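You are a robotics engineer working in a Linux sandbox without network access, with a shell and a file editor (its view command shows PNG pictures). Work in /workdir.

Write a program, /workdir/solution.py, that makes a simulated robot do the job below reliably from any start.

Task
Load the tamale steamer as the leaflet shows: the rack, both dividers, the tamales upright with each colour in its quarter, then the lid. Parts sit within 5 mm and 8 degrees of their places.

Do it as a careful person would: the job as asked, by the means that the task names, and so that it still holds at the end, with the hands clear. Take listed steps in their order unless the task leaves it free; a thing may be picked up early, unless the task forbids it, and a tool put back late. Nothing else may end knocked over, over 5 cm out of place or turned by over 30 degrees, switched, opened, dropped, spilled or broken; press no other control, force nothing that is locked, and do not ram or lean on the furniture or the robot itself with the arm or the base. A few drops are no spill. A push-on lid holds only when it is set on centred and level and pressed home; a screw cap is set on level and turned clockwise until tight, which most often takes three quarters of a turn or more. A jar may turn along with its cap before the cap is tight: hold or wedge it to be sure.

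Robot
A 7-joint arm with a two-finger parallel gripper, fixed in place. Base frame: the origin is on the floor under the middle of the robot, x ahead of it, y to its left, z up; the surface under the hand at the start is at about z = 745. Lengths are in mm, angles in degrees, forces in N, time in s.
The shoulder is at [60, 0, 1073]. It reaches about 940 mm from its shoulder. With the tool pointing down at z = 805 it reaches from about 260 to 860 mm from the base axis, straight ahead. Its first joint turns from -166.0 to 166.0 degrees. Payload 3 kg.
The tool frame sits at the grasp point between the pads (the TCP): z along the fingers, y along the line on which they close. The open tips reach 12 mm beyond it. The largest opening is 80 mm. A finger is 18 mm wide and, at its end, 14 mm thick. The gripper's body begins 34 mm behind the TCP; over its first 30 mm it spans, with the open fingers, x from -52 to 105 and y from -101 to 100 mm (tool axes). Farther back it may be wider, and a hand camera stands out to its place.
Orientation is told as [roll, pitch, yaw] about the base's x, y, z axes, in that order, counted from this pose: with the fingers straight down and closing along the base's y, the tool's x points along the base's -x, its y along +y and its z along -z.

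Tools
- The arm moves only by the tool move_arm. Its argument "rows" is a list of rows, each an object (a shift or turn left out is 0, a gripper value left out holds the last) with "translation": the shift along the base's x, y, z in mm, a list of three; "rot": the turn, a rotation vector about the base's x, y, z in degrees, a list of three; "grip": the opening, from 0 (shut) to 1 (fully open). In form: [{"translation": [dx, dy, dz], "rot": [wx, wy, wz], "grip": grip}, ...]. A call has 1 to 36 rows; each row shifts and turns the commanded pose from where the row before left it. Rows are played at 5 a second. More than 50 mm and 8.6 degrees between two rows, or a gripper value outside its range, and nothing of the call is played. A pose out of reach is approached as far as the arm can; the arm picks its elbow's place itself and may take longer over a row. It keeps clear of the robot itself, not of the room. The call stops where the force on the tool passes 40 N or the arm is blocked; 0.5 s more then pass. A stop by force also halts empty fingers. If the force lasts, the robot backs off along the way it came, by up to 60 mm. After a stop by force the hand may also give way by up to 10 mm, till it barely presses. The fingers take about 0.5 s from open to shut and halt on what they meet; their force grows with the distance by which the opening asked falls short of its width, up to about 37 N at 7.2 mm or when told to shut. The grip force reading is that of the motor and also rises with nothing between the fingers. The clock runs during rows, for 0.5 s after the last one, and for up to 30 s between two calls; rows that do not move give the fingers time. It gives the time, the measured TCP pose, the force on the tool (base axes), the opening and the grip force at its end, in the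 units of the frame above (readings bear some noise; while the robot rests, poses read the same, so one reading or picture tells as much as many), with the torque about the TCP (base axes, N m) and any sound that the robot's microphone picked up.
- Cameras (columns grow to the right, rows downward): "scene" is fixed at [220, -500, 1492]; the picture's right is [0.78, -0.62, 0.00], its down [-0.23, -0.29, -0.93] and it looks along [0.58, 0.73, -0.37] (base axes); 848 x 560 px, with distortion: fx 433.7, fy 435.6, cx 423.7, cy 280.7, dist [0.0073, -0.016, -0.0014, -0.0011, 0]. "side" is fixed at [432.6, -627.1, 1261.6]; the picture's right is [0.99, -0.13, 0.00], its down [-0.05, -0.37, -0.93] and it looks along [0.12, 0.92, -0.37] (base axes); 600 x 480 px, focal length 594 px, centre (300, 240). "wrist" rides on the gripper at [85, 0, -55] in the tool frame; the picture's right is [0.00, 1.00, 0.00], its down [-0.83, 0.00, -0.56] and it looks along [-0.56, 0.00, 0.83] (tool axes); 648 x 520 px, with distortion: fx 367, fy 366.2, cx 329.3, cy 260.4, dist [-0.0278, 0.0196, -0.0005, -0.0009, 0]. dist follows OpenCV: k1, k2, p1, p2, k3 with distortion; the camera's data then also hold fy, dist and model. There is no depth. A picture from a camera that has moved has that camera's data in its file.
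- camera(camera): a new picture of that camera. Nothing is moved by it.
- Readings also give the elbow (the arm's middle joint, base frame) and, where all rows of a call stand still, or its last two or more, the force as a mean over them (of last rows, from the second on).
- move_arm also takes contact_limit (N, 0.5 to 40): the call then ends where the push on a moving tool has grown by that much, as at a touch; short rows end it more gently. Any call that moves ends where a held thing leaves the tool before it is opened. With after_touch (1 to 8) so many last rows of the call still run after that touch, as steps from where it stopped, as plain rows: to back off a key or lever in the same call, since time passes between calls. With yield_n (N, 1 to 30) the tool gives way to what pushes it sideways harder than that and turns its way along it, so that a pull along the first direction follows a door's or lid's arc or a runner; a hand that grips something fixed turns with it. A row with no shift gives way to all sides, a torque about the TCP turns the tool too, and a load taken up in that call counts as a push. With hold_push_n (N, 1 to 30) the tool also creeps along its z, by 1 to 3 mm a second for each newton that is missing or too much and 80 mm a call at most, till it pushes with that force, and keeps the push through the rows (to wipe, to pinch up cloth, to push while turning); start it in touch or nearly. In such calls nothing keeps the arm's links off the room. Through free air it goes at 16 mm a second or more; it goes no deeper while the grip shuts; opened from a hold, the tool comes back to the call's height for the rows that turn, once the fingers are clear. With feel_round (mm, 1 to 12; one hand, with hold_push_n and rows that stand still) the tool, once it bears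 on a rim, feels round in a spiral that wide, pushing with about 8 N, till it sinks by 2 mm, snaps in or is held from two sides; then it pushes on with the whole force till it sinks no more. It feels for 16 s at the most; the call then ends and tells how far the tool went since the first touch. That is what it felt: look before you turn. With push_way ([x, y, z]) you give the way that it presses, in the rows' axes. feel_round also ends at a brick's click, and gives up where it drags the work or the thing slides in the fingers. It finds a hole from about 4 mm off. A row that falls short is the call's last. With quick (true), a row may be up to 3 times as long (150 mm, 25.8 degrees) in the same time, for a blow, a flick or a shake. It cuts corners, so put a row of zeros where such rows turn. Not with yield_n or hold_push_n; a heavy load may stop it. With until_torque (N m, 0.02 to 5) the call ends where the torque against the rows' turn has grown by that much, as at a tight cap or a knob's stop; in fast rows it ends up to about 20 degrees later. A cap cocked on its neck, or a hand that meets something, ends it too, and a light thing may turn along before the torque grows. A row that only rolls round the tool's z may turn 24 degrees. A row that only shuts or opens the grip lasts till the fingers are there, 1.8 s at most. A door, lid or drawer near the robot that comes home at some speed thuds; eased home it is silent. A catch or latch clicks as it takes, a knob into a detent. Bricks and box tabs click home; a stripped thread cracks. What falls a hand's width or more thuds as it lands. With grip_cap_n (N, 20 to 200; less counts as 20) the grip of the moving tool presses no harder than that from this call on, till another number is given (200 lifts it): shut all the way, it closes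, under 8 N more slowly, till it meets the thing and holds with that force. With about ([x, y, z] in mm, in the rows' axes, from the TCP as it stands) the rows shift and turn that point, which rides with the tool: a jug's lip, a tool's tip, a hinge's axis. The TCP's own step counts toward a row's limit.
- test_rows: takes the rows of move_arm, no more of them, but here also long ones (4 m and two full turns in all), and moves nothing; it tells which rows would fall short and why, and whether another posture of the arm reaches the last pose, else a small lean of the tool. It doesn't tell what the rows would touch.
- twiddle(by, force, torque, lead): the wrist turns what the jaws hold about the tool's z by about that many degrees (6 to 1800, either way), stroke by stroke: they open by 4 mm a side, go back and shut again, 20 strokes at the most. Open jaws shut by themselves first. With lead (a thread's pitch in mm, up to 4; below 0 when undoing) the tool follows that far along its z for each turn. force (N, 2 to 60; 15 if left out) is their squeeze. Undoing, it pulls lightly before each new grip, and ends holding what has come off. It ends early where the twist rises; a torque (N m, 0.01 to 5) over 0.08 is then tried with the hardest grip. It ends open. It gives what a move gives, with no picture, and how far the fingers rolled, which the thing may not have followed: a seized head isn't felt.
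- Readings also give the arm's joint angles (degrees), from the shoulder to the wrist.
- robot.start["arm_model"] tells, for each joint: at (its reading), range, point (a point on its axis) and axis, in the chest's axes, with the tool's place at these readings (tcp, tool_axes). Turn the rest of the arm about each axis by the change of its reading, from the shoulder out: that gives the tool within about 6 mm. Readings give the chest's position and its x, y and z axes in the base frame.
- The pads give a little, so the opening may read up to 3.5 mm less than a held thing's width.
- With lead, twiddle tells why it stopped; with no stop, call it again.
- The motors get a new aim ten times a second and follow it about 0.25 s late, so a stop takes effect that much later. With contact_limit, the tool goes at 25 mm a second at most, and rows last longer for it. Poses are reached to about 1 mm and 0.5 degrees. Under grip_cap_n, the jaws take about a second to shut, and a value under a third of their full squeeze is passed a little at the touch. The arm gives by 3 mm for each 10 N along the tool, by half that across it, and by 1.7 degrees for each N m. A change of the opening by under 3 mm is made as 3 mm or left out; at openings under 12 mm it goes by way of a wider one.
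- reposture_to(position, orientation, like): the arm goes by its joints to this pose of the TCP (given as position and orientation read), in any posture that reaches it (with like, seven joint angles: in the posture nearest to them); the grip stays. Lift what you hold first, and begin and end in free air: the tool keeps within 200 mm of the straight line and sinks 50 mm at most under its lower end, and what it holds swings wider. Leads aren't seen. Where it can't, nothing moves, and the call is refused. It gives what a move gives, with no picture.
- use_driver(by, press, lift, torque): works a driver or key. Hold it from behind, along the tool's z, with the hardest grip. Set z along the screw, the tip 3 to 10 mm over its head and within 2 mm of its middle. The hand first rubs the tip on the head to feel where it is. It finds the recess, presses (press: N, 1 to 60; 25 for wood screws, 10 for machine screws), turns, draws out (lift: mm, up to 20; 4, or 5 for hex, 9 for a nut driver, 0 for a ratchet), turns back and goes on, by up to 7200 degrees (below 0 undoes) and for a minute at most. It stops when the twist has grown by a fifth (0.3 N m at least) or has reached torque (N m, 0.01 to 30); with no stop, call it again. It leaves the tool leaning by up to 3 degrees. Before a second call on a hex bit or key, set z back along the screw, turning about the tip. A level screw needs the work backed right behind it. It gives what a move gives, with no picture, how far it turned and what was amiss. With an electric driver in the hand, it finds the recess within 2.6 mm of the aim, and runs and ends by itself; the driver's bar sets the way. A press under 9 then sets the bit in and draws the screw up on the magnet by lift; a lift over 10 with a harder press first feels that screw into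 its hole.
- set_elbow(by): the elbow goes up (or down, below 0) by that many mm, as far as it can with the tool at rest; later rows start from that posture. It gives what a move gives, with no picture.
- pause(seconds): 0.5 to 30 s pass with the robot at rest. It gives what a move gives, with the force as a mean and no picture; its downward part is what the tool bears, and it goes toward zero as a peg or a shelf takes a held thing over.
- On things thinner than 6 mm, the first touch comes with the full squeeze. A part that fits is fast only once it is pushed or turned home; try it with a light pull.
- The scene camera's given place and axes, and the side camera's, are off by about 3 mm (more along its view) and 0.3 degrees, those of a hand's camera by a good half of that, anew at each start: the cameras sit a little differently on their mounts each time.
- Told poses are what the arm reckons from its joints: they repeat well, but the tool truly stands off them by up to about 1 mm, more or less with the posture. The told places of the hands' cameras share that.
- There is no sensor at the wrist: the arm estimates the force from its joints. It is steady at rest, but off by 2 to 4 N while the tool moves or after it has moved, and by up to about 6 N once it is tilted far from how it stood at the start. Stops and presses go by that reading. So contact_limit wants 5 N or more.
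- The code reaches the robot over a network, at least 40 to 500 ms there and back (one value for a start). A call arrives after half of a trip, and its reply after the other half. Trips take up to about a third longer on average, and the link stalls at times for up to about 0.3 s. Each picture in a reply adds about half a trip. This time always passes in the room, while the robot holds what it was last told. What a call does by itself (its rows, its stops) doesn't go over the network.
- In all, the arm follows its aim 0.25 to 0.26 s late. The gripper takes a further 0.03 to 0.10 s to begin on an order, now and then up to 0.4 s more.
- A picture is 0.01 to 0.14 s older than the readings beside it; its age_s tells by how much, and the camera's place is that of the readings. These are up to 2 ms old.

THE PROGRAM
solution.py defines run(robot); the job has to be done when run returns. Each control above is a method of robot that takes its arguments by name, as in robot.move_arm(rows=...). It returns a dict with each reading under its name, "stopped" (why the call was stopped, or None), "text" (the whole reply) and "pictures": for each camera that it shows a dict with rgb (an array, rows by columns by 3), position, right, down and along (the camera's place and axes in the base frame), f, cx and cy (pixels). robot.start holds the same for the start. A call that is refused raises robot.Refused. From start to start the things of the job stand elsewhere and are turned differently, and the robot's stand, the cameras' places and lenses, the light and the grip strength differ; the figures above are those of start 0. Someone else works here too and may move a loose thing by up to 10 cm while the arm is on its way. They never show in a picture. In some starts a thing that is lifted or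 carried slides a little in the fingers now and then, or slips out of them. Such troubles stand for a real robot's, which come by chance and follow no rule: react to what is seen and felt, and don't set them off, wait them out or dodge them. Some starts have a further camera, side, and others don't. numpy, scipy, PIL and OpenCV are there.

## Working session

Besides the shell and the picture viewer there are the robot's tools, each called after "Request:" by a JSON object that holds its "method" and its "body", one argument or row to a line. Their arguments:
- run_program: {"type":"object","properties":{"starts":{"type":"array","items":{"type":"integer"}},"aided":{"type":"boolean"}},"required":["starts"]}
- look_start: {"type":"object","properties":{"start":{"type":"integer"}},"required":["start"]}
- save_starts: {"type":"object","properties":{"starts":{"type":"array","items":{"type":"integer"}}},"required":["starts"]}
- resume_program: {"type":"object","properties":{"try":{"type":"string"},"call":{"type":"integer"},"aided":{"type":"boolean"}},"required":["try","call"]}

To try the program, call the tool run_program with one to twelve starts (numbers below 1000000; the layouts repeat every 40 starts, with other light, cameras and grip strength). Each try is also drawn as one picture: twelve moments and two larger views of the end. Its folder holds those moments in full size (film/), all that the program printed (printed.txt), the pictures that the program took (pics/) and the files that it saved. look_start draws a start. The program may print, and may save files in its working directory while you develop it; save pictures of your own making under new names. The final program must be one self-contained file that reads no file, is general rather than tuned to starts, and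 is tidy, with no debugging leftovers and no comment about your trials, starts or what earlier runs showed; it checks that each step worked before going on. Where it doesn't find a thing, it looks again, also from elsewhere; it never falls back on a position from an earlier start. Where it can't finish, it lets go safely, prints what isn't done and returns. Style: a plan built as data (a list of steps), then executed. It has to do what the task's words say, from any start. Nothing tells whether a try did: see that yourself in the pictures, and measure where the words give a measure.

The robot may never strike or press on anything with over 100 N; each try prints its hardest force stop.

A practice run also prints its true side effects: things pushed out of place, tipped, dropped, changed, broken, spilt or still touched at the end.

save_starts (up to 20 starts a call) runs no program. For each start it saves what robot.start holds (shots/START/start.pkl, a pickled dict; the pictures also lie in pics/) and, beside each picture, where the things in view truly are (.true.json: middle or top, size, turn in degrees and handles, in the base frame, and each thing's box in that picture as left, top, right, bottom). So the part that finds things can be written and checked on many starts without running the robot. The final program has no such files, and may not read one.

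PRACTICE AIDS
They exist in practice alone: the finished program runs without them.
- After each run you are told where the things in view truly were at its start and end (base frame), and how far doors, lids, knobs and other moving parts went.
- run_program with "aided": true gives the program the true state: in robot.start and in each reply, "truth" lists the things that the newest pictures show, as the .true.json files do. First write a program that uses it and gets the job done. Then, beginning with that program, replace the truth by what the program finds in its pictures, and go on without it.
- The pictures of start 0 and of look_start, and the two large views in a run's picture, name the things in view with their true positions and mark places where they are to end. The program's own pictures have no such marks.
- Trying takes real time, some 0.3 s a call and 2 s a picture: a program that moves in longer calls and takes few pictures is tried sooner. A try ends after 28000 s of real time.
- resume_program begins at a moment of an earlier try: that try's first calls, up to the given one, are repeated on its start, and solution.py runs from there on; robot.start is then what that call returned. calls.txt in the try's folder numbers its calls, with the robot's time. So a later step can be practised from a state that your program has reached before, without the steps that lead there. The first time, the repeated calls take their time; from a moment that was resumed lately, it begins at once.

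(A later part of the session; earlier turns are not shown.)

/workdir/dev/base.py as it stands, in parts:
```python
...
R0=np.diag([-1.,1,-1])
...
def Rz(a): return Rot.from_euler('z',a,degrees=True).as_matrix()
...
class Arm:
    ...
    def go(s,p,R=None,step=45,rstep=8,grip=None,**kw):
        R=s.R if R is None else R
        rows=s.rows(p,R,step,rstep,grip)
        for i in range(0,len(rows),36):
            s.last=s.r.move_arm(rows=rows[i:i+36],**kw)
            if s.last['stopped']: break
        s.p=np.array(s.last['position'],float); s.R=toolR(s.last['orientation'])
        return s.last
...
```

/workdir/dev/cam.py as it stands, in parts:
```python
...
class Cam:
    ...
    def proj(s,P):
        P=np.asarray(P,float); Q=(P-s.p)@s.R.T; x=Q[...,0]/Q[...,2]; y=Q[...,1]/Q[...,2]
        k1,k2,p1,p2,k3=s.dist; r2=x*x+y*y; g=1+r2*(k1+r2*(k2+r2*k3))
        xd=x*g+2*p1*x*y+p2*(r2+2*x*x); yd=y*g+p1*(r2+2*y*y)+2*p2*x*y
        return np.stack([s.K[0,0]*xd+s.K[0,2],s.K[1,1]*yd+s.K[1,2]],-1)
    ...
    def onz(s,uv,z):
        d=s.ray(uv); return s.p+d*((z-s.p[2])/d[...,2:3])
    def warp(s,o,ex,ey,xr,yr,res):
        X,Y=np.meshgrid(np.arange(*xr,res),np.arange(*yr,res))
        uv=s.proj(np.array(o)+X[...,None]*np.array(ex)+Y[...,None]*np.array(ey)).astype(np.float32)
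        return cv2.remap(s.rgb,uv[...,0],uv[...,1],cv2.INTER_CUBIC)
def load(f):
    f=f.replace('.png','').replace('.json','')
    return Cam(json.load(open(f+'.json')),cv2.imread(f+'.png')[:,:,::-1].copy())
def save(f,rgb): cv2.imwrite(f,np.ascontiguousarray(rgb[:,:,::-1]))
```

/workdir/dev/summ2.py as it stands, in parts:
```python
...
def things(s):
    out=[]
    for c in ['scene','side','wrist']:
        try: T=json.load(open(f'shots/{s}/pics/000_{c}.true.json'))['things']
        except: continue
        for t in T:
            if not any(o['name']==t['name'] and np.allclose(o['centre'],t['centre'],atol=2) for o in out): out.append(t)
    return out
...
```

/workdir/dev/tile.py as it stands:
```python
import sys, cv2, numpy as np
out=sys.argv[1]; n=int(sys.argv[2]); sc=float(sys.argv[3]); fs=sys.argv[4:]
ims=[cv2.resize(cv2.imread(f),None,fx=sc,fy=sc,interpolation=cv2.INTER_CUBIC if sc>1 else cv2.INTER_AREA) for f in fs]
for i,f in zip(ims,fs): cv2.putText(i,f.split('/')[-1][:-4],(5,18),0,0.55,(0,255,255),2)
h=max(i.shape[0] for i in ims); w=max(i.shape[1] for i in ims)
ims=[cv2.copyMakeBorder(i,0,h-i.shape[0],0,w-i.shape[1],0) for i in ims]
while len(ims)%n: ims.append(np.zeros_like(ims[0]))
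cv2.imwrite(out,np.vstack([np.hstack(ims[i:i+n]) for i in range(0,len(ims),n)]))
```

View /workdir/dev/m1.png

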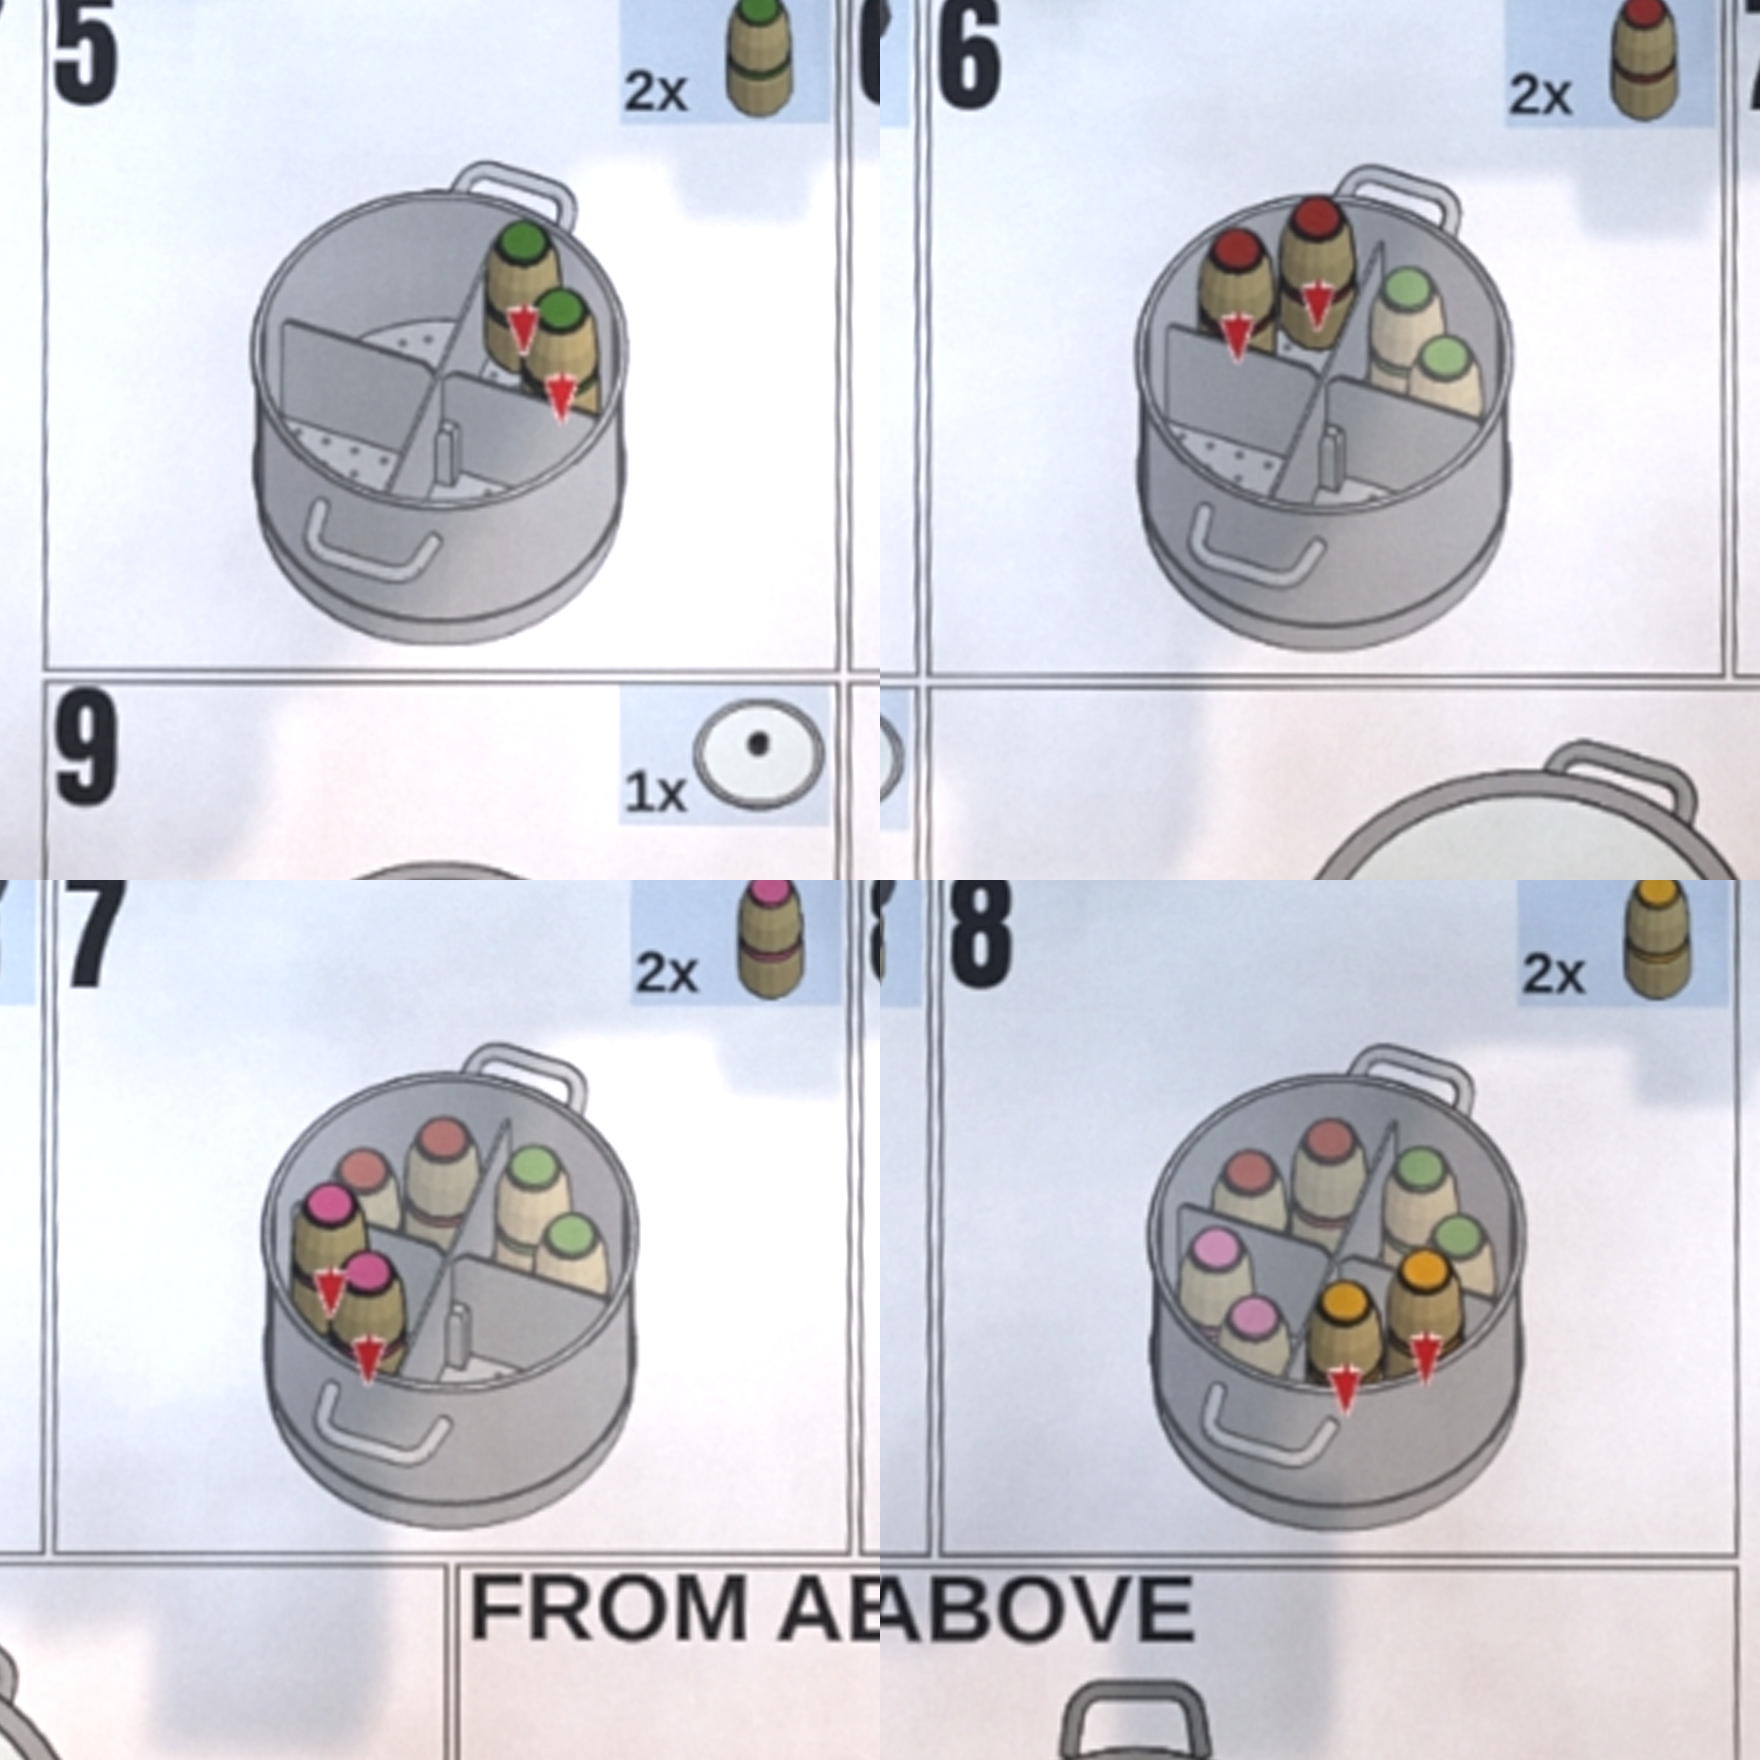

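```bash
cd /workdir
python3 - <<'E'
import sys; sys.path.insert(0,'dev')
from cam import *
import glob
from scipy.optimize import least_squares
from scipy.spatial import cKDTree
from scipy.spatial.transform import Rotation as Rot
fs=['runs/006_start21/pics/%s_wrist'%k for k in ('027','025','031')]+['runs/005_start21/pics/%s_wrist'%k for k in ('017','019','023','025')]
cs=[load(f) for f in fs]
def dots(c,ctr,z):
    res=0.25
    W=c.warp([ctr[0],ctr[1],z],[1,0,0],[0,1,0],(-90,90),(-90,90),res)
    g=cv2.cvtColor(W,cv2.COLOR_RGB2GRAY).astype(np.float32)
    bg=cv2.morphologyEx(g,cv2.MORPH_CLOSE,cv2.getStructuringElement(cv2.MORPH_ELLIPSE,(33,33)))
    d=cv2.GaussianBlur((bg-g)/(bg+5),(0,0),1.5); mx=cv2.dilate(d,np.ones((25,25)))
    n,lab,st,ce=cv2.connectedComponentsWithStats(((d>0.5*mx)&(mx>0.08)).astype(np.uint8))
    out=[]
    for i in range(1,n):
        a=st[i,4]*res*res
        if 11<a<25 and 0.75<st[i,2]/st[i,3]<1.33 and a>0.65*st[i,2]*st[i,3]*res*res:
            p=ce[i]*res-90
            if 20<np.hypot(*p)<80: out.append([*p,a])
    out=np.array(out); print('area',np.median(out[:,2]),len(out))
    return c.proj(np.c_[out[:,:2]+ctr,np.full(len(out),z)])
ctr=np.array([136,526.]); U=[dots(c,ctr,779) for c in cs]
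P=cs[0].onz(U[0],779)
# bundle: per-view camera corr + z
def res(x,verbose=False):
    r=[]
    def cam(c):
        k=Cam.__new__(Cam); k.__dict__=dict(c.__dict__); k.p=c.p+c.R.T@x[:3]; k.R=Rot.from_rotvec(x[3:6]/200).as_matrix()@c.R; return k
    P0=cam(cs[0]).onz(U[0],x[6])
    for c,u,(i,j) in zip(cs[1:],U[1:],M):
        r.append((cam(c).onz(u[i],x[6])-P0[j])[:,:2].ravel())
        if verbose: print(r[-1].reshape(-1,2).mean(0),r[-1].reshape(-1,2).std(0))
    if verbose: return P0
    return np.concatenate(r+[x[:3]/3,x[3:6]/1])
M=[]
for c,u in zip(cs[1:],U[1:]):
    d,j=cKDTree(P).query(c.onz(u,779)); M.append((np.where(d<5)[0],j[d<5]))
s=least_squares(res,[0,0,0,0,0,0,779.],loss='soft_l1',f_scale=0.3); print(s.x); P0=res(s.x,True)
np.save('dev/cal21.npy',s.x[:6])
c=P0[:,:2].mean(0)
for it in range(3):
    r=np.hypot(*(P0[:,:2]-c).T); m=r>65
    s2=least_squares(lambda x:np.hypot(*(P0[m,:2]-x[:2]).T)-x[2],[*c,73]); c=s2.x[:2]
print(s2.x)
r=np.hypot(*(P0[:,:2]-c).T); a=(np.degrees(np.arctan2(*(P0[:,:2]-c).T[::-1]))+144)%360
for lo,hi in [(20,35),(35,50),(50,65),(65,80)]:
    m=(r>lo)&(r<hi); print(m.sum(),r[m].mean().round(2),r[m].std().round(2),np.sort(a[m]).round(1))
E
```

```text
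area 17.25 95
area 16.625 92
area 15.25 84
area 16.4375 96
area 16.3125 90
area 16.9375 51
area 16.6875 85
[-3.93929339e-02  9.60629338e-01  3.93338403e-01  2.16866075e-01
 -3.42310931e-01 -3.41063053e-01  7.78162039e+02]
[-0.17948661 -0.39303246] [0.09039793 0.0909783 ]
[-0.10275232  0.56429086] [0.11560602 0.168858  ]
[0.09137985 0.13189431] [0.08000182 0.08516912]
[-0.00138678 -0.33746969] [0.14599608 0.11075787]
[-0.35633106  0.45755785] [0.11862275 0.09398862]
[ 0.13410315 -0.17299088] [0.06753353 0.11181623]
[136.10411756 524.79949278  73.93538906]
12 28.55 0.05 [ 14.6  44.5  74.5 104.4 134.1 164.8 194.3 224.4 254.3 284.5 314.5 344.5]
20 43.73 0.04 [  8.5  26.5  44.5  62.5  80.5  98.4 116.3 134.3 152.5 170.4 188.4 206.4
 224.4 242.4 260.4 278.4 296.5 314.5 332.5 350.5]
28 58.87 0.06 [  5.9  18.8  31.6  44.5  57.3  70.2  83.   95.9 108.7 121.5 134.3 147.3
 160.5 173.  185.8 198.7 211.6 224.5 237.3 250.2 263.  275.9 288.8 301.6
 314.5 327.4 340.2 353.1]
35 73.94 0.11 [  4.5  14.5  24.4  34.5  44.5  54.5  64.5  74.5  84.5  94.4 104.4 114.4
 124.4 134.4 144.3 154.4 174.4 184.4 194.4 204.4 214.4 224.4 234.4 244.5
 254.5 264.5 274.4 284.4 294.4 304.5 314.5 324.5 334.5 344.5 354.5]
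```

```bash
cd /workdir; cat >> dev/cam.py <<'E'
from scipy.spatial.transform import Rotation as Rot
def fix(c,x):
    c.p=c.p+c.R.T@x[:3]; c.R=Rot.from_rotvec(x[3:6]/200).as_matrix()@c.R; return c
def grid(W,xr,yr,res,step=10,gain=1.0):
    W=np.clip(W*gain,0,255).astype(np.uint8).copy()
    for x in range(int(np.ceil(xr[0]/step))*step,int(xr[1]),step):
        i=int(round((x-xr[0])/res)); W[:,i]=W[:,i]*0.6+np.array([100,100,0]); cv2.putText(W,str(x),(i+2,12),0,0.4,(255,255,0),1)
    for y in range(int(np.ceil(yr[0]/step))*step,int(yr[1]),step):
        i=int(round((y-yr[0])/res)); W[i]=W[i]*0.6+np.array([100,100,0]); cv2.putText(W,str(y),(2,i-2),0,0.4,(255,255,0),1)
    return W
def unit(a): return np.array([np.cos(np.radians(a)),np.sin(np.radians(a)),0])
def stack(ims,axis=1):
    k=1-axis; m=max(i.shape[k] for i in ims)
    return np.concatenate([np.pad(i,[(0,m-i.shape[0]) if k==0 else (0,0),(0,m-i.shape[1]) if k==1 else (0,0),(0,0)]) for i in ims],axis)
E
python3 - <<'E'
import sys; sys.path.insert(0,'dev')
from cam import *
x=np.load('dev/cal21.npy'); L=lambda k,r='006':fix(load(f'runs/{r}_start21/pics/{k}_wrist'),x)
def V(c,o,ex,ey,xr,yr,res,step=10,gain=1.4): return grid(c.warp(o,ex,ey,xr,yr,res),xr,yr,res,step,gain)
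a=-144.5
A=V(L('027'),[136.1,524.8,826],unit(a),unit(a-90),(-20,20),(-20,20),0.1,5)
c=L('031'); B=V(c,np.array([136.1,524.8,826])+unit(a+90-180)*0+unit(99)*-11,unit(9),[0,0,-1],(-25,25),(-12,52),0.16,5)
c=L('035'); C=V(c,np.array([244,590,844.])-unit(45),unit(-45),[0,0,-1],(-95,95),(-8,95),0.22,10)
c=L('020'); D=V(c,[658,71,801],unit(0),unit(-90),(-25,25),(-25,25),0.125,5,2)
E=V(c,[658,71,758],unit(0),unit(-90),(60,110),(-25,25),0.125,5,1)
F=V(L('014','005'),[428,300,889],unit(-45),unit(-135),(-100,100),(-135,30),0.3,10,1.2)
save('dev/m1.png',stack([stack([A,B,D,E]),stack([C,F])],0))
E
```

```text
(no output)
```

View /workdir/dev/m1.png

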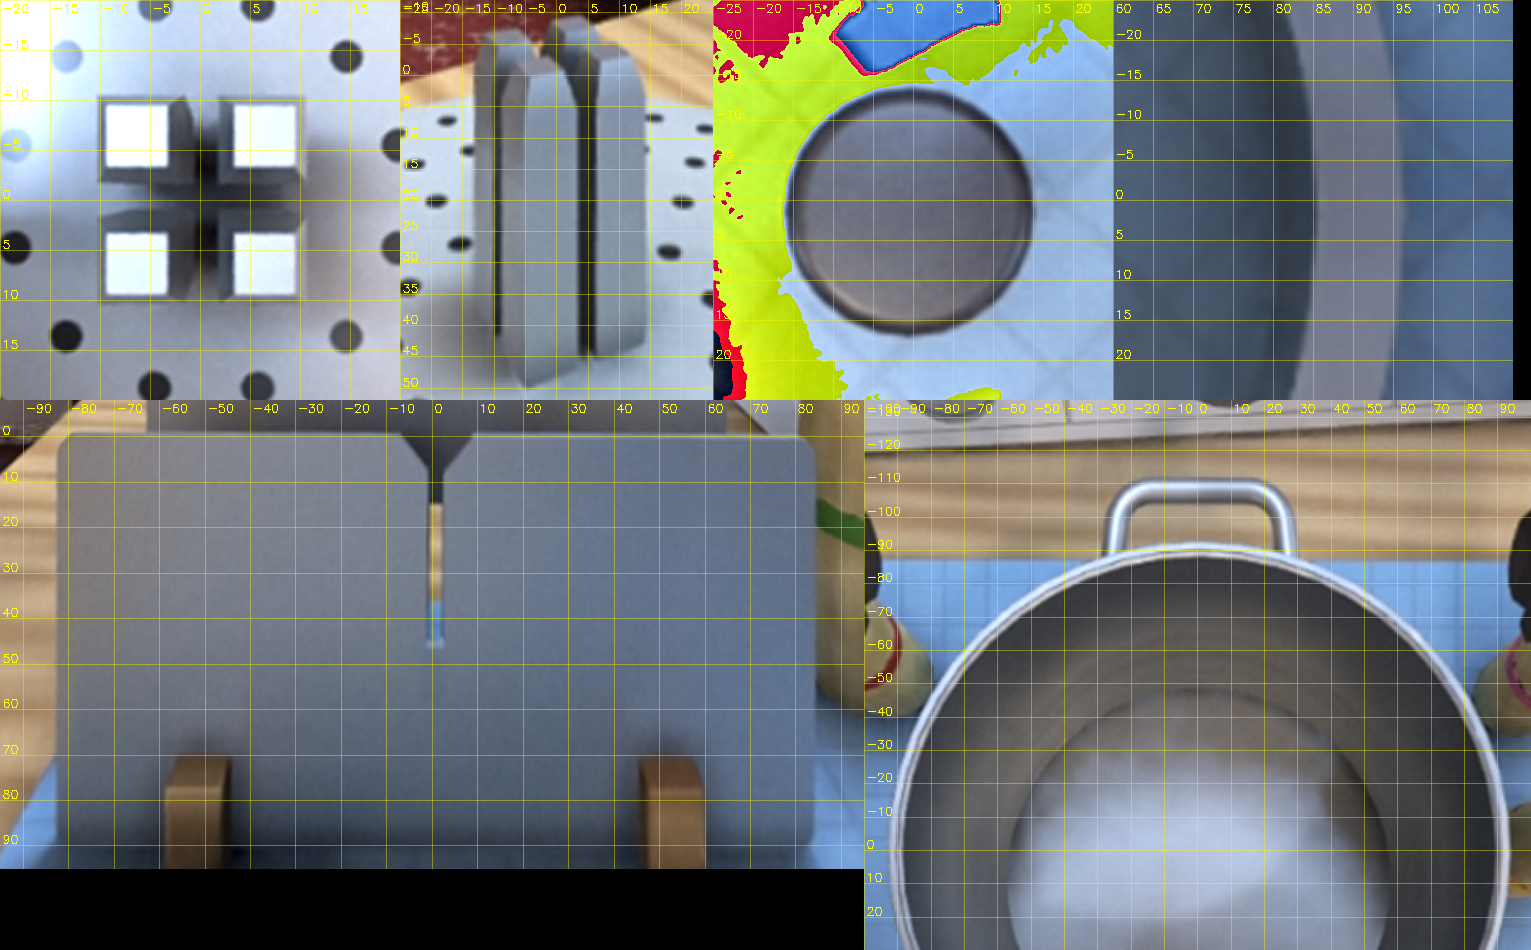

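```bash
cd /workdir; sed -i 's/W=np.clip(W\*gain,0,255)/W=np.clip(W*float(gain),0,255)/' dev/cam.py; python3 - <<'E'
import sys; sys.path.insert(0,'dev')
from cam import *
x=np.load('dev/cal21.npy'); L=lambda k,r='006':fix(load(f'runs/{r}_start21/pics/{k}_wrist'),x)
def V(c,o,ex,ey,xr,yr,res,step=10,gain=1.4): return grid(c.warp(o,ex,ey,xr,yr,res),xr,yr,res,step,gain)
c=load('runs/006_start21/pics/025_wrist'); c.p=np.array([85.,0,-55]); c.R=np.array([[0,1,0],[-.8264,0,-.563],[-.563,0,.8264]]); fix(c,x)
A=V(c,[9,0,0],[0,1,0],[0,0,1],(25,85),(-45,20),0.1,5,2.0)
c=L('025','005'); 
c=load('shots/8/pics/000_side')
import json
T=json.load(open('shots/8/pics/000_side.true.json'))['things']
out=[]
for t in T:
    if 'yellow' in t['name'] or ('pink' in t['name'] and t['centre'][0]>500):
        p=np.array(t['centre']); d=p-c.p; d[2]=0; d/=np.linalg.norm(d)
        out.append(V(c,p+[0,0,-50],[d[1],-d[0],0],[0,0,-1],(-25,25),(-112,12),0.19,10,1.2))
c=L('035'); p=np.array([362,536,754.]); d=p-c.p; print(d); d[2]=0; d/=np.linalg.norm(d)
out.append(V(c,p,[d[1],-d[0],0],[0,0,-1],(-25,25),(-112,12),0.19,10,1.4))
save('dev/m1.png',stack([A]+out))
E
```

```text
[ 233.45275343   62.71650791 -170.66540647]
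```

View /workdir/dev/m1.png

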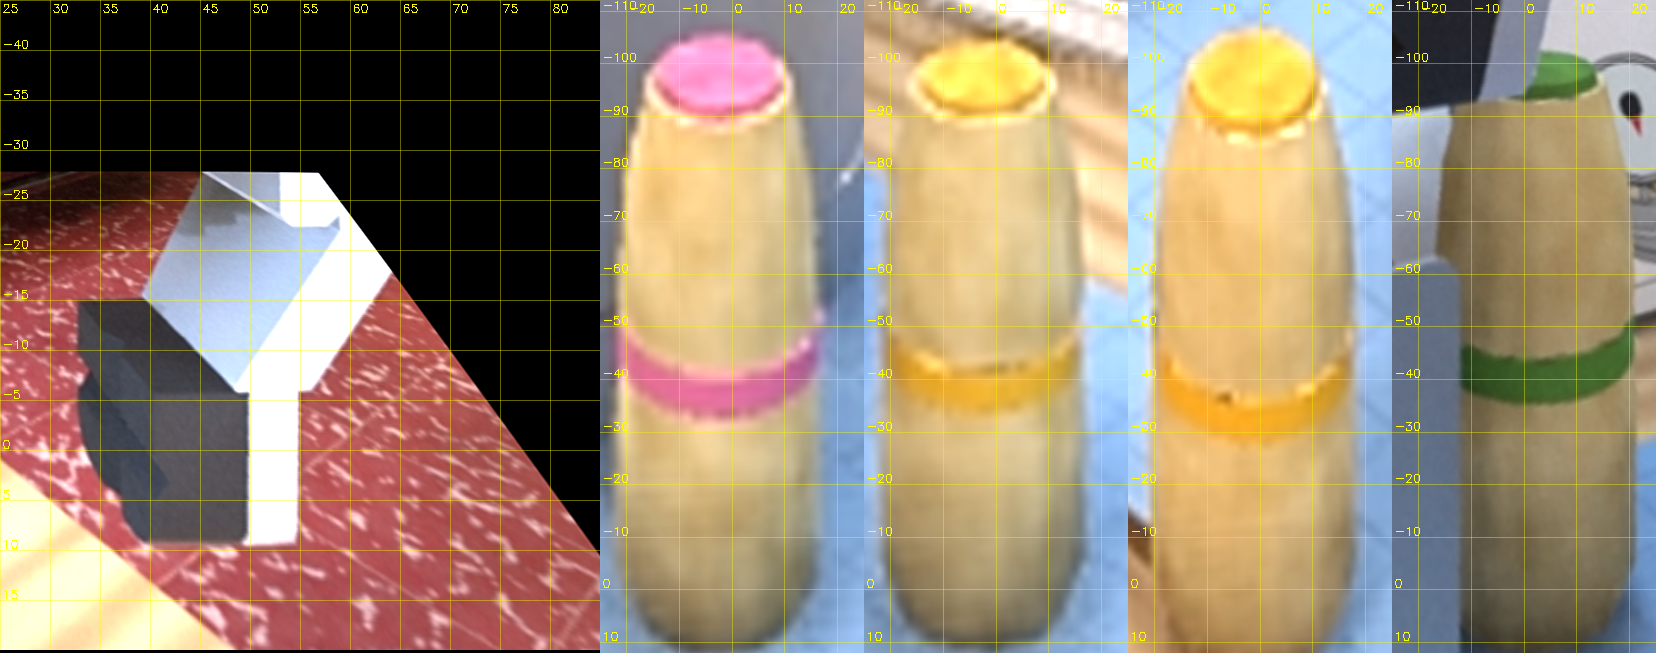

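```bash
cd /workdir
cat > solution.py <<'E'
import sys; sys.path.insert(0,'/workdir/dev')
from base import *
def run(robot):
    T=robot.start['truth']
    g=lambda n:[t for t in T if n in t['name']]
    a=Arm(robot)
    def st(tag=''):
        r=a.last; print(tag,r['time_s'],r['position'],r['orientation'],'F',r['force'],r['torque'],'gap',r['finger_gap'],r['gripper_force'],r['stopped'],r.get('sound',''))
    def fine(p,R,n=2,**k):
        for i in range(n):
            a.go(p,R,**k); st('  err %s'%np.round(a.p-p,2))
    def grip(w):
        a.last=robot.move_arm(rows=[{'grip':w/80}]); st('grip')
    def tr(n):
        r=robot.camera(camera='wrist'); print([(t['name'],t['centre'],t['yaw'],t['tilt'],t['foot_top_z']) for t in r['truth'] if any(k in t['name'] for k in n)])
    rk=g('rack')[0]; pot=g('pot')[0]; c=np.array(rk['centre'],float)
    yaw=rk['yaw']+180; R=Rz(yaw)@R0
    a.go([a.p[0],a.p[1],1050])
    fine(np.array([c[0],c[1],900]),R,3,grip=0.6)
    fine(np.array([c[0],c[1],826+10-9]),R,2)
    grip(0); print(a.last['text'])
    tr(['rack'])
    a.go([c[0],c[1],1000],step=25); st('lift')
    tr(['rack']); robot.camera(camera='side')
    p=np.array(pot['centre'],float); R=Rz(pot['yaw']+90)@R0
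    fine(np.array([p[0],p[1],980]),R,3,step=30)
    tr(['rack']);robot.camera(camera='side')
    a.go([p[0],p[1],880],R,step=20,contact_limit=8); st('in')
    a.go([p[0],p[1],840],R,step=2,contact_limit=6); st('touch'); print(a.last['text'])
    tr(['rack','pot']);robot.camera(camera='side')
    a.go(a.p+[0,0,2]); st()
    grip(30); print(a.last['text'])
    tr(['rack','pot'])
    a.go(a.p+[0,0,100]); st()
    tr(['rack','pot'])
E
```

```text
(no output)
```

Request:
{"method": "run_program", "body": {
  "starts": [21],
  "aided": true
}}

```text
start 21: the program ran to its end; ended at 32 s after 25 calls; force stops 0; side effects: none; picture: runs/007_start21/film.png
truly, at the start (base frame, mm): small tamale pot middle [428.0, 300.0, 821.0], turned -45.0 degrees; steamer rack middle [136.0, 526.0, 790.0], turned -144.0 degrees; lower divider middle [244.0, 590.0, 799.0], turned -45.0 degrees; upper divider middle [279.0, 626.0, 799.0], turned -45.0 degrees; frozen green tamale middle [362.0, 536.0, 804.0], turned 135.0 degrees; frozen green tamale middle [515.0, 20.0, 804.0], turned -134.0 degrees; frozen red tamale middle [201.0, 349.0, 804.0], turned 2.0 degrees; frozen red tamale middle [394.0, 466.0, 804.0], turned -124.0 degrees; frozen pink tamale middle [590.0, 258.0, 804.0], turned 164.0 degrees; frozen pink tamale middle [262.0, 419.0, 804.0], turned 47.0 degrees; frozen yellow tamale middle [534.0, 210.0, 804.0], turned -164.0 degrees; frozen yellow tamale middle [697.0, 231.0, 804.0], turned 66.0 degrees; glass steamer lid middle [658.0, 71.0, 777.0], turned -45.0 degrees; blue board middle [428.0, 300.0, 760.0], turned -45.0 degrees; steamer leaflet middle [672.0, 495.0, 878.0], turned -42.0 degrees
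truly, at the end (base frame, mm): small tamale pot middle [428.0, 300.0, 821.0], turned -45.0 degrees; steamer rack middle [426.0, 300.0, 794.0], turned -135.0 degrees; lower divider middle [244.0, 590.0, 799.0], turned -45.0 degrees; upper divider middle [279.0, 626.0, 799.0], turned -45.0 degrees; frozen green tamale middle [362.0, 536.0, 804.0], turned 135.0 degrees; frozen green tamale middle [515.0, 20.0, 804.0], turned -134.0 degrees; frozen red tamale middle [201.0, 349.0, 804.0], turned 2.0 degrees; frozen red tamale middle [394.0, 466.0, 804.0], turned -124.0 degrees; frozen pink tamale middle [590.0, 258.0, 804.0], turned 164.0 degrees; frozen pink tamale middle [262.0, 419.0, 804.0], turned 47.0 degrees; frozen yellow tamale middle [534.0, 210.0, 804.0], turned -164.0 degrees; frozen yellow tamale middle [697.0, 231.0, 804.0], turned 66.0 degrees; glass steamer lid middle [658.0, 71.0, 777.0], turned -45.0 degrees; blue board middle [428.0, 300.0, 760.0], turned -45.0 degrees; steamer leaflet middle [672.0, 495.0, 878.0], turned -42.0 degrees
F [-1.2, 0.4, -1.2] [-0.02, -0.14, 0.09] gap 21.9 33.5 None 
  err [-0.2  0.8  0.5] 16.6 [427.8, 300.8, 980.5] [-0.1, -0.1, 45.1] F [-0.9, 0.3, -0.5] [-0.03, -0.08, 0.03] gap 21.9 34.0 None 
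  err [-0.4 -0.3  0.3] 17.5 [427.6, 299.7, 980.3] [-0.1, -0.1, 45.1] F [-0.5, 0.3, -0.8] [0.04, -0.02, 0.11] gap 21.9 33.6 None 
[('steamer rack', [427.0, 300.0, 943.0], -135.0, 0, [906.0, 979.0])]
in 23.0 [428.2, 300.9, 879.9] [-0.1, -0.1, 45.1] F [-1.4, 0.3, -1.8] [-0.03, -0.24, 0.16] gap 21.9 33.6 None 
touch 26.8 [428.8, 300.1, 854.8] [0.0, -0.1, 45.1] F [-1.9, -0.6, 3.8] [0.23, -0.02, 0.34] gap 21.9 33.8 stopped in row 16: the force on the tool changed by as much as was asked; the commanded pose now lies on the row's line, as far along as the tool got 
time_s: 26.8
position: [428.8, 300.1, 854.8]
orientation: [0.0, -0.1, 45.1]
force: [-1.9, -0.6, 3.8]
torque: [0.23, -0.02, 0.34]
finger_gap: 21.9
gripper_force: 33.8
joint angles: [40.4, 10.9, -1.2, 142.4, 0.5, 26.6, -6.3]
elbow: [167.9, 90.1, 1368.0]
joints allow a turn about the tool's z of: [130.0, -240.0]
chest position: [-0.0, 0.1, 1072.8]
chest axes: [[1.0, 0.0, 0.0], [0.0, 1.0, 0.0], [0.0, 0.0, 1.0]]
stopped in row 16: the force on the tool changed by as much as was asked; the commanded pose now lies on the row's line, as far along as the tool got
[('small tamale pot', [428.0, 300.0, 821.0], -45.0, 0, [754.0, 889.0]), ('steamer rack', [429.0, 301.0, 817.0], -135.0, 0, [781.0, 854.0])]
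 28.4 [428.3, 300.0, 856.5] [0.2, 0.4, 45.1] F [-1.1, 0.9, -1.4] [-0.24, -0.14, 0.09] gap 21.9 34.2 None 
grip 30.1 [428.4, 300.0, 856.5] [0.2, 0.4, 45.1] F [-1.2, 0.8, -0.5] [-0.23, -0.14, 0.09] gap 29.9 0.1 None 
time_s: 30.1
position: [428.4, 300.0, 856.5]
orientation: [0.2, 0.4, 45.1]
force: [-1.2, 0.8, -0.5]
mean force: [-1.12, 0.83, -0.66]
torque: [-0.23, -0.14, 0.09]
finger_gap: 29.9
gripper_force: 0.1
joint angles: [40.3, 10.7, -1.1, 142.1, 0.8, 27.6, -6.6]
elbow: [168.2, 88.9, 1367.9]
joints allow a turn about the tool's z of: [130.0, -210.0]
chest position: [-0.0, 0.1, 1072.8]
chest axes: [[1.0, 0.0, 0.0], [0.0, 1.0, 0.0], [0.0, 0.0, 1.0]]
[('small tamale pot', [428.0, 300.0, 821.0], -45.0, 0, [754.0, 889.0]), ('steamer rack', [426.0, 300.0, 794.0], -135.0, 0, [758.0, 830.0])]
 31.7 [427.8, 300.5, 956.9] [0.2, 0.3, 45.1] F [-1.1, 0.2, -0.2] [-0.09, -0.07, -0.03] gap 29.9 0.0 None 
[('small tamale pot', [428.0, 300.0, 821.0], -45.0, 0, [754.0, 889.0]), ('steamer rack', [426.0, 300.0, 794.0], -135.0, 0, [758.0, 830.0])]
```

```bash
cd /workdir; grep -E "err|lift|rack" runs/007_start21/printed.txt | cut -c1-150 | head -12; ls runs/007_start21/pics/*.png | tr '\n' ' '; python3 - <<'E'
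import cv2,glob,numpy as np,sys
sys.path.insert(0,'dev'); from cam import *
w=sorted(glob.glob('runs/007_start21/pics/*wrist.png'))[1:]; s=sorted(glob.glob('runs/007_start21/pics/*side.png'))[1:]
ims=[cv2.resize(cv2.imread(f),None,fx=.7,fy=.7,interpolation=cv2.INTER_AREA) for f in (w[1],w[2],w[-1])]
ss=[cv2.resize(cv2.imread(f)[70:260,180:400],None,fx=2,fy=2,interpolation=cv2.INTER_CUBIC) for f in s]
cv2.imwrite('dev/m1.png',stack([stack(ims),stack(ss)],0))
E
```

```text
  err [-0.1  0.   0. ] 3.5 [135.9, 526.0, 900.0] [0.1, -0.1, 36.0] F [-0.8, 0.1, -0.4] [-0.08, -0.19, -0.1] gap 48.1 0.0 None 
  err [ 0.3  0.  -0.2] 4.5 [136.3, 526.0, 899.8] [0.0, -0.1, 36.0] F [-1.3, -0.7, 0.1] [0.04, -0.22, -0.09] gap 48.1 0.1 None 
  err [ 0.3  0.  -0.2] 5.4 [136.3, 526.0, 899.8] [0.0, -0.1, 36.0] F [-1.4, -0.7, 0.1] [0.04, -0.23, -0.09] gap 48.1 0.1 None 
  err [-0.3  0.   0.2] 6.6 [135.7, 526.0, 827.2] [-0.2, 0.3, 36.0] F [-0.8, 0.9, 0.4] [-0.32, -0.11, -0.07] gap 48.1 0.1 None 
  err [-0.4 -0.4  0.3] 7.5 [135.6, 525.6, 827.3] [0.0, -0.1, 36.0] F [-0.8, 0.6, -0.6] [-0.23, -0.12, -0.06] gap 48.1 0.1 None 
[('steamer rack', [135.0, 526.0, 790.0], -144.0, 0, [754.0, 826.0])]
lift 11.7 [135.9, 526.4, 999.7] [0.0, 0.0, 36.0] F [0.3, 1.6, -1.2] [-0.33, 0.02, -0.04] gap 21.9 34.1 None 
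[('steamer rack', [136.0, 527.0, 962.0], -144.0, 0, [926.0, 999.0])]
  err [ 1.5  0.1 -0.1] 15.7 [429.5, 300.1, 979.9] [0.2, 0.0, 44.8] F [-1.2, 0.4, -1.2] [-0.02, -0.14, 0.09] gap 21.9 33.5 None 
  err [-0.2  0.8  0.5] 16.6 [427.8, 300.8, 980.5] [-0.1, -0.1, 45.1] F [-0.9, 0.3, -0.5] [-0.03, -0.08, 0.03] gap 21.9 34.0 None 
  err [-0.4 -0.3  0.3] 17.5 [427.6, 299.7, 980.3] [-0.1, -0.1, 45.1] F [-0.5, 0.3, -0.8] [0.04, -0.02, 0.11] gap 21.9 33.6 None 
[('steamer rack', [427.0, 300.0, 943.0], -135.0, 0, [906.0, 979.0])]
runs/007_start21/pics/000_scene.png runs/007_start21/pics/000_side.png runs/007_start21/pics/000_wrist.png runs/007_start21/pics/009_wrist.png runs/007_start21/pics/012_wrist.png runs/007_start21/pics/013_side.png runs/007_start21/pics/018_wrist.png runs/007_start21/pics/019_side.png runs/007_start21/pics/023_wrist.png runs/007_start21/pics/024_side.png runs/007_start21/pics/028_wrist.png runs/007_start21/pics/030_wrist.png 
```

View /workdir/dev/m1.png

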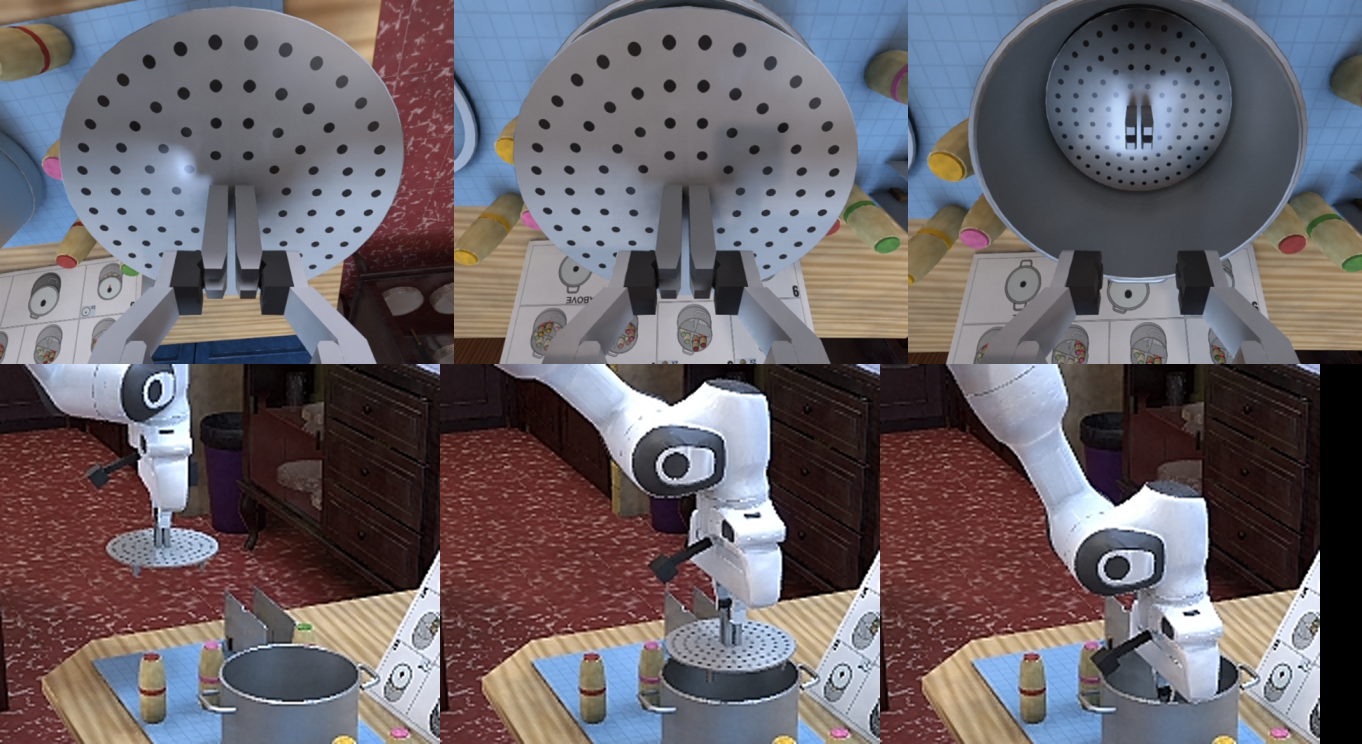

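```bash
cd /workdir; python3 - <<'E'
import pickle,numpy as np
for s in range(40):
    d=pickle.load(open(f'shots/{s}/start.pkl','rb')); p=d['pictures']['side']; q=d['pictures']['scene']
    if np.hypot(*(p['position'][:2]-[60,0]))<950: print(s,p['position'],p['along'].round(2),p['f'],'|',q['position'],q['along'].round(2))
E
```

```text
0 [ 432.6 -627.1 1261.6] [ 0.12  0.92 -0.37] 594.0 | [ 220. -500. 1492.] [ 0.58  0.73 -0.37]
2 [-406.8  343.8 1320.7] [ 0.88  0.13 -0.46] 566.1 | [ 400.  650. 1492.] [ 0.02 -0.39 -0.92]
3 [ 803.3 -510.3 1324.2] [-0.35  0.78 -0.51] 528.2 | [ 220.  650. 1492.] [ 0.39 -0.33 -0.86]
4 [ 468.3 -585.7 1261. ] [ 0.07  0.92 -0.38] 527.6 | [  50.  650. 1332.] [ 0.42 -0.53 -0.73]
5 [ 550.5 -571.8 1115.5] [-0.12  0.96 -0.23] 584.5 | [ 400.   500.  1332.5] [-0.04 -0.18 -0.98]
7 [ 123.2  774.4 1320.6] [ 0.43 -0.76 -0.49] 531.2 | [ 400.  650. 1492.] [ 0.42 -0.53 -0.74]
8 [ 557.7 -615.2 1285.8] [-0.1   0.89 -0.44] 589.9 | [  50.  650. 1492.] [ 0.46 -0.21 -0.86]
11 [-470.7  570.8 1199.9] [ 0.93 -0.09 -0.36] 581.4 | [ 400.  500. 1492.] [ 0.06 -0.07 -1.  ]
12 [-378.6  337.5 1258.1] [ 0.92  0.06 -0.39] 596.3 | [ 400.  500. 1332.] [-0.07 -0.23 -0.97]
14 [ 663.5 -576.  1304.8] [-0.27  0.84 -0.47] 563.1 | [ 220.   500.  1492.5] [ 0.15 -0.34 -0.93]
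15 [-478.8  503.1 1257.6] [ 0.89 -0.17 -0.42] 545.0 | [ 220.  650. 1492.] [-0.14 -0.51 -0.85]
16 [ 209.3 -569.5 1312.3] [ 0.23  0.87 -0.43] 596.8 | [  50.   650.  1492.5] [ 0.45 -0.25 -0.86]
18 [-485.2  486.5 1271.1] [ 0.91 -0.08 -0.41] 528.8 | [ 220.   500.  1492.1] [ 0.12 -0.28 -0.95]
19 [ 516.6 -606.3 1283.1] [-0.06  0.89 -0.46] 581.3 | [ 220.  500. 1492.] [ 0.01 -0.32 -0.95]
20 [-304.   782.  1286.9] [ 0.73 -0.49 -0.48] 558.8 | [ 400.  500. 1492.] [-0.11 -0.13 -0.99]
23 [-407.7  446.3 1340. ] [ 0.88 -0.06 -0.47] 610.1 | [ 220.  -500.  1492.1] [ 0.23  0.79 -0.57]
25 [ -89.2 -792.2 1203.2] [ 0.63  0.7  -0.32] 632.2 | [ 400.  -500.  1492.6] [ 0.38  0.42 -0.82]
28 [ 658.2 -540.4 1334.8] [-0.17  0.84 -0.51] 546.2 | [ 400.  500. 1492.] [ 0.23 -0.14 -0.96]
30 [-154.4 -798.3 1155.4] [ 0.7   0.65 -0.28] 659.4 | [ 400.   500.  1492.5] [ 0.09 -0.68 -0.73]
31 [ 629.8 -495.3 1316.2] [-0.24  0.84 -0.49] 514.8 | [ 400. -500. 1492.] [-0.19  0.86 -0.48]
33 [-389.3  238.4 1357.2] [ 0.85  0.22 -0.47] 607.2 | [ 400.   500.  1492.5] [-0.12 -0.15 -0.98]
34 [ 884.1 -462.  1278. ] [-0.41  0.79 -0.45] 548.4 | [ 400.  500. 1492.] [-0.13 -0.16 -0.98]
35 [ 827.4 -416.  1297.3] [-0.35  0.8  -0.49] 527.6 | [ 400.   650.  1492.6] [-0.12 -0.41 -0.91]
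36 [ -50.   773.5 1310.8] [ 0.55 -0.67 -0.5 ] 617.8 | [ 400. -500. 1492.] [-0.29  0.45 -0.85]
38 [ 682.1 -568.3 1280.8] [-0.25  0.85 -0.46] 532.6 | [ 220.   650.  1492.1] [ 0.39 -0.34 -0.86]
39 [ 139.9  585.3 1281.9] [ 0.46 -0.76 -0.46] 550.1 | [ 400. -500. 1492.] [-0.11  0.41 -0.91]
```

```bash
cd /workdir; cat > solution.py <<'E'
import sys; sys.path.insert(0,'/workdir/dev')
from base import *
def run(robot):
    T=robot.start['truth']
    g=lambda n:[t for t in T if n in t['name']]
    a=Arm(robot)
    def st(tag=''):
        r=a.last; print(tag,r['position'],r['orientation'],r['finger_gap'],r['stopped'])
    def fine(p,R,n=2,**k):
        for i in range(n): a.go(p,R,**k)
        st()
    def grip(w):
        a.last=robot.move_arm(rows=[{'grip':w/80}])
    for yaw in (7,-83):
        fine(np.array([500,-170,1060.]),Rz(yaw)@R0,grip=0.4); robot.camera(camera='side')
    rk=g('rack')[0]; c=np.array(rk['centre'],float); R=Rz(rk['yaw'])@R0
    a.go([450,300,1060],R0); a.go([c[0],c[1],950],R,grip=0.6); robot.camera(camera='wrist')
    fine(np.array([c[0],c[1],818]),R); grip(0); a.go([c[0],c[1],1060],step=25); a.go([450,300,1060],R0,step=30)
    for yaw in (7,-38,-83):
        fine(np.array([500,-170,1150.]),Rz(yaw)@R0,step=30); robot.camera(camera='side')
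E
```

```text
(no output)
```

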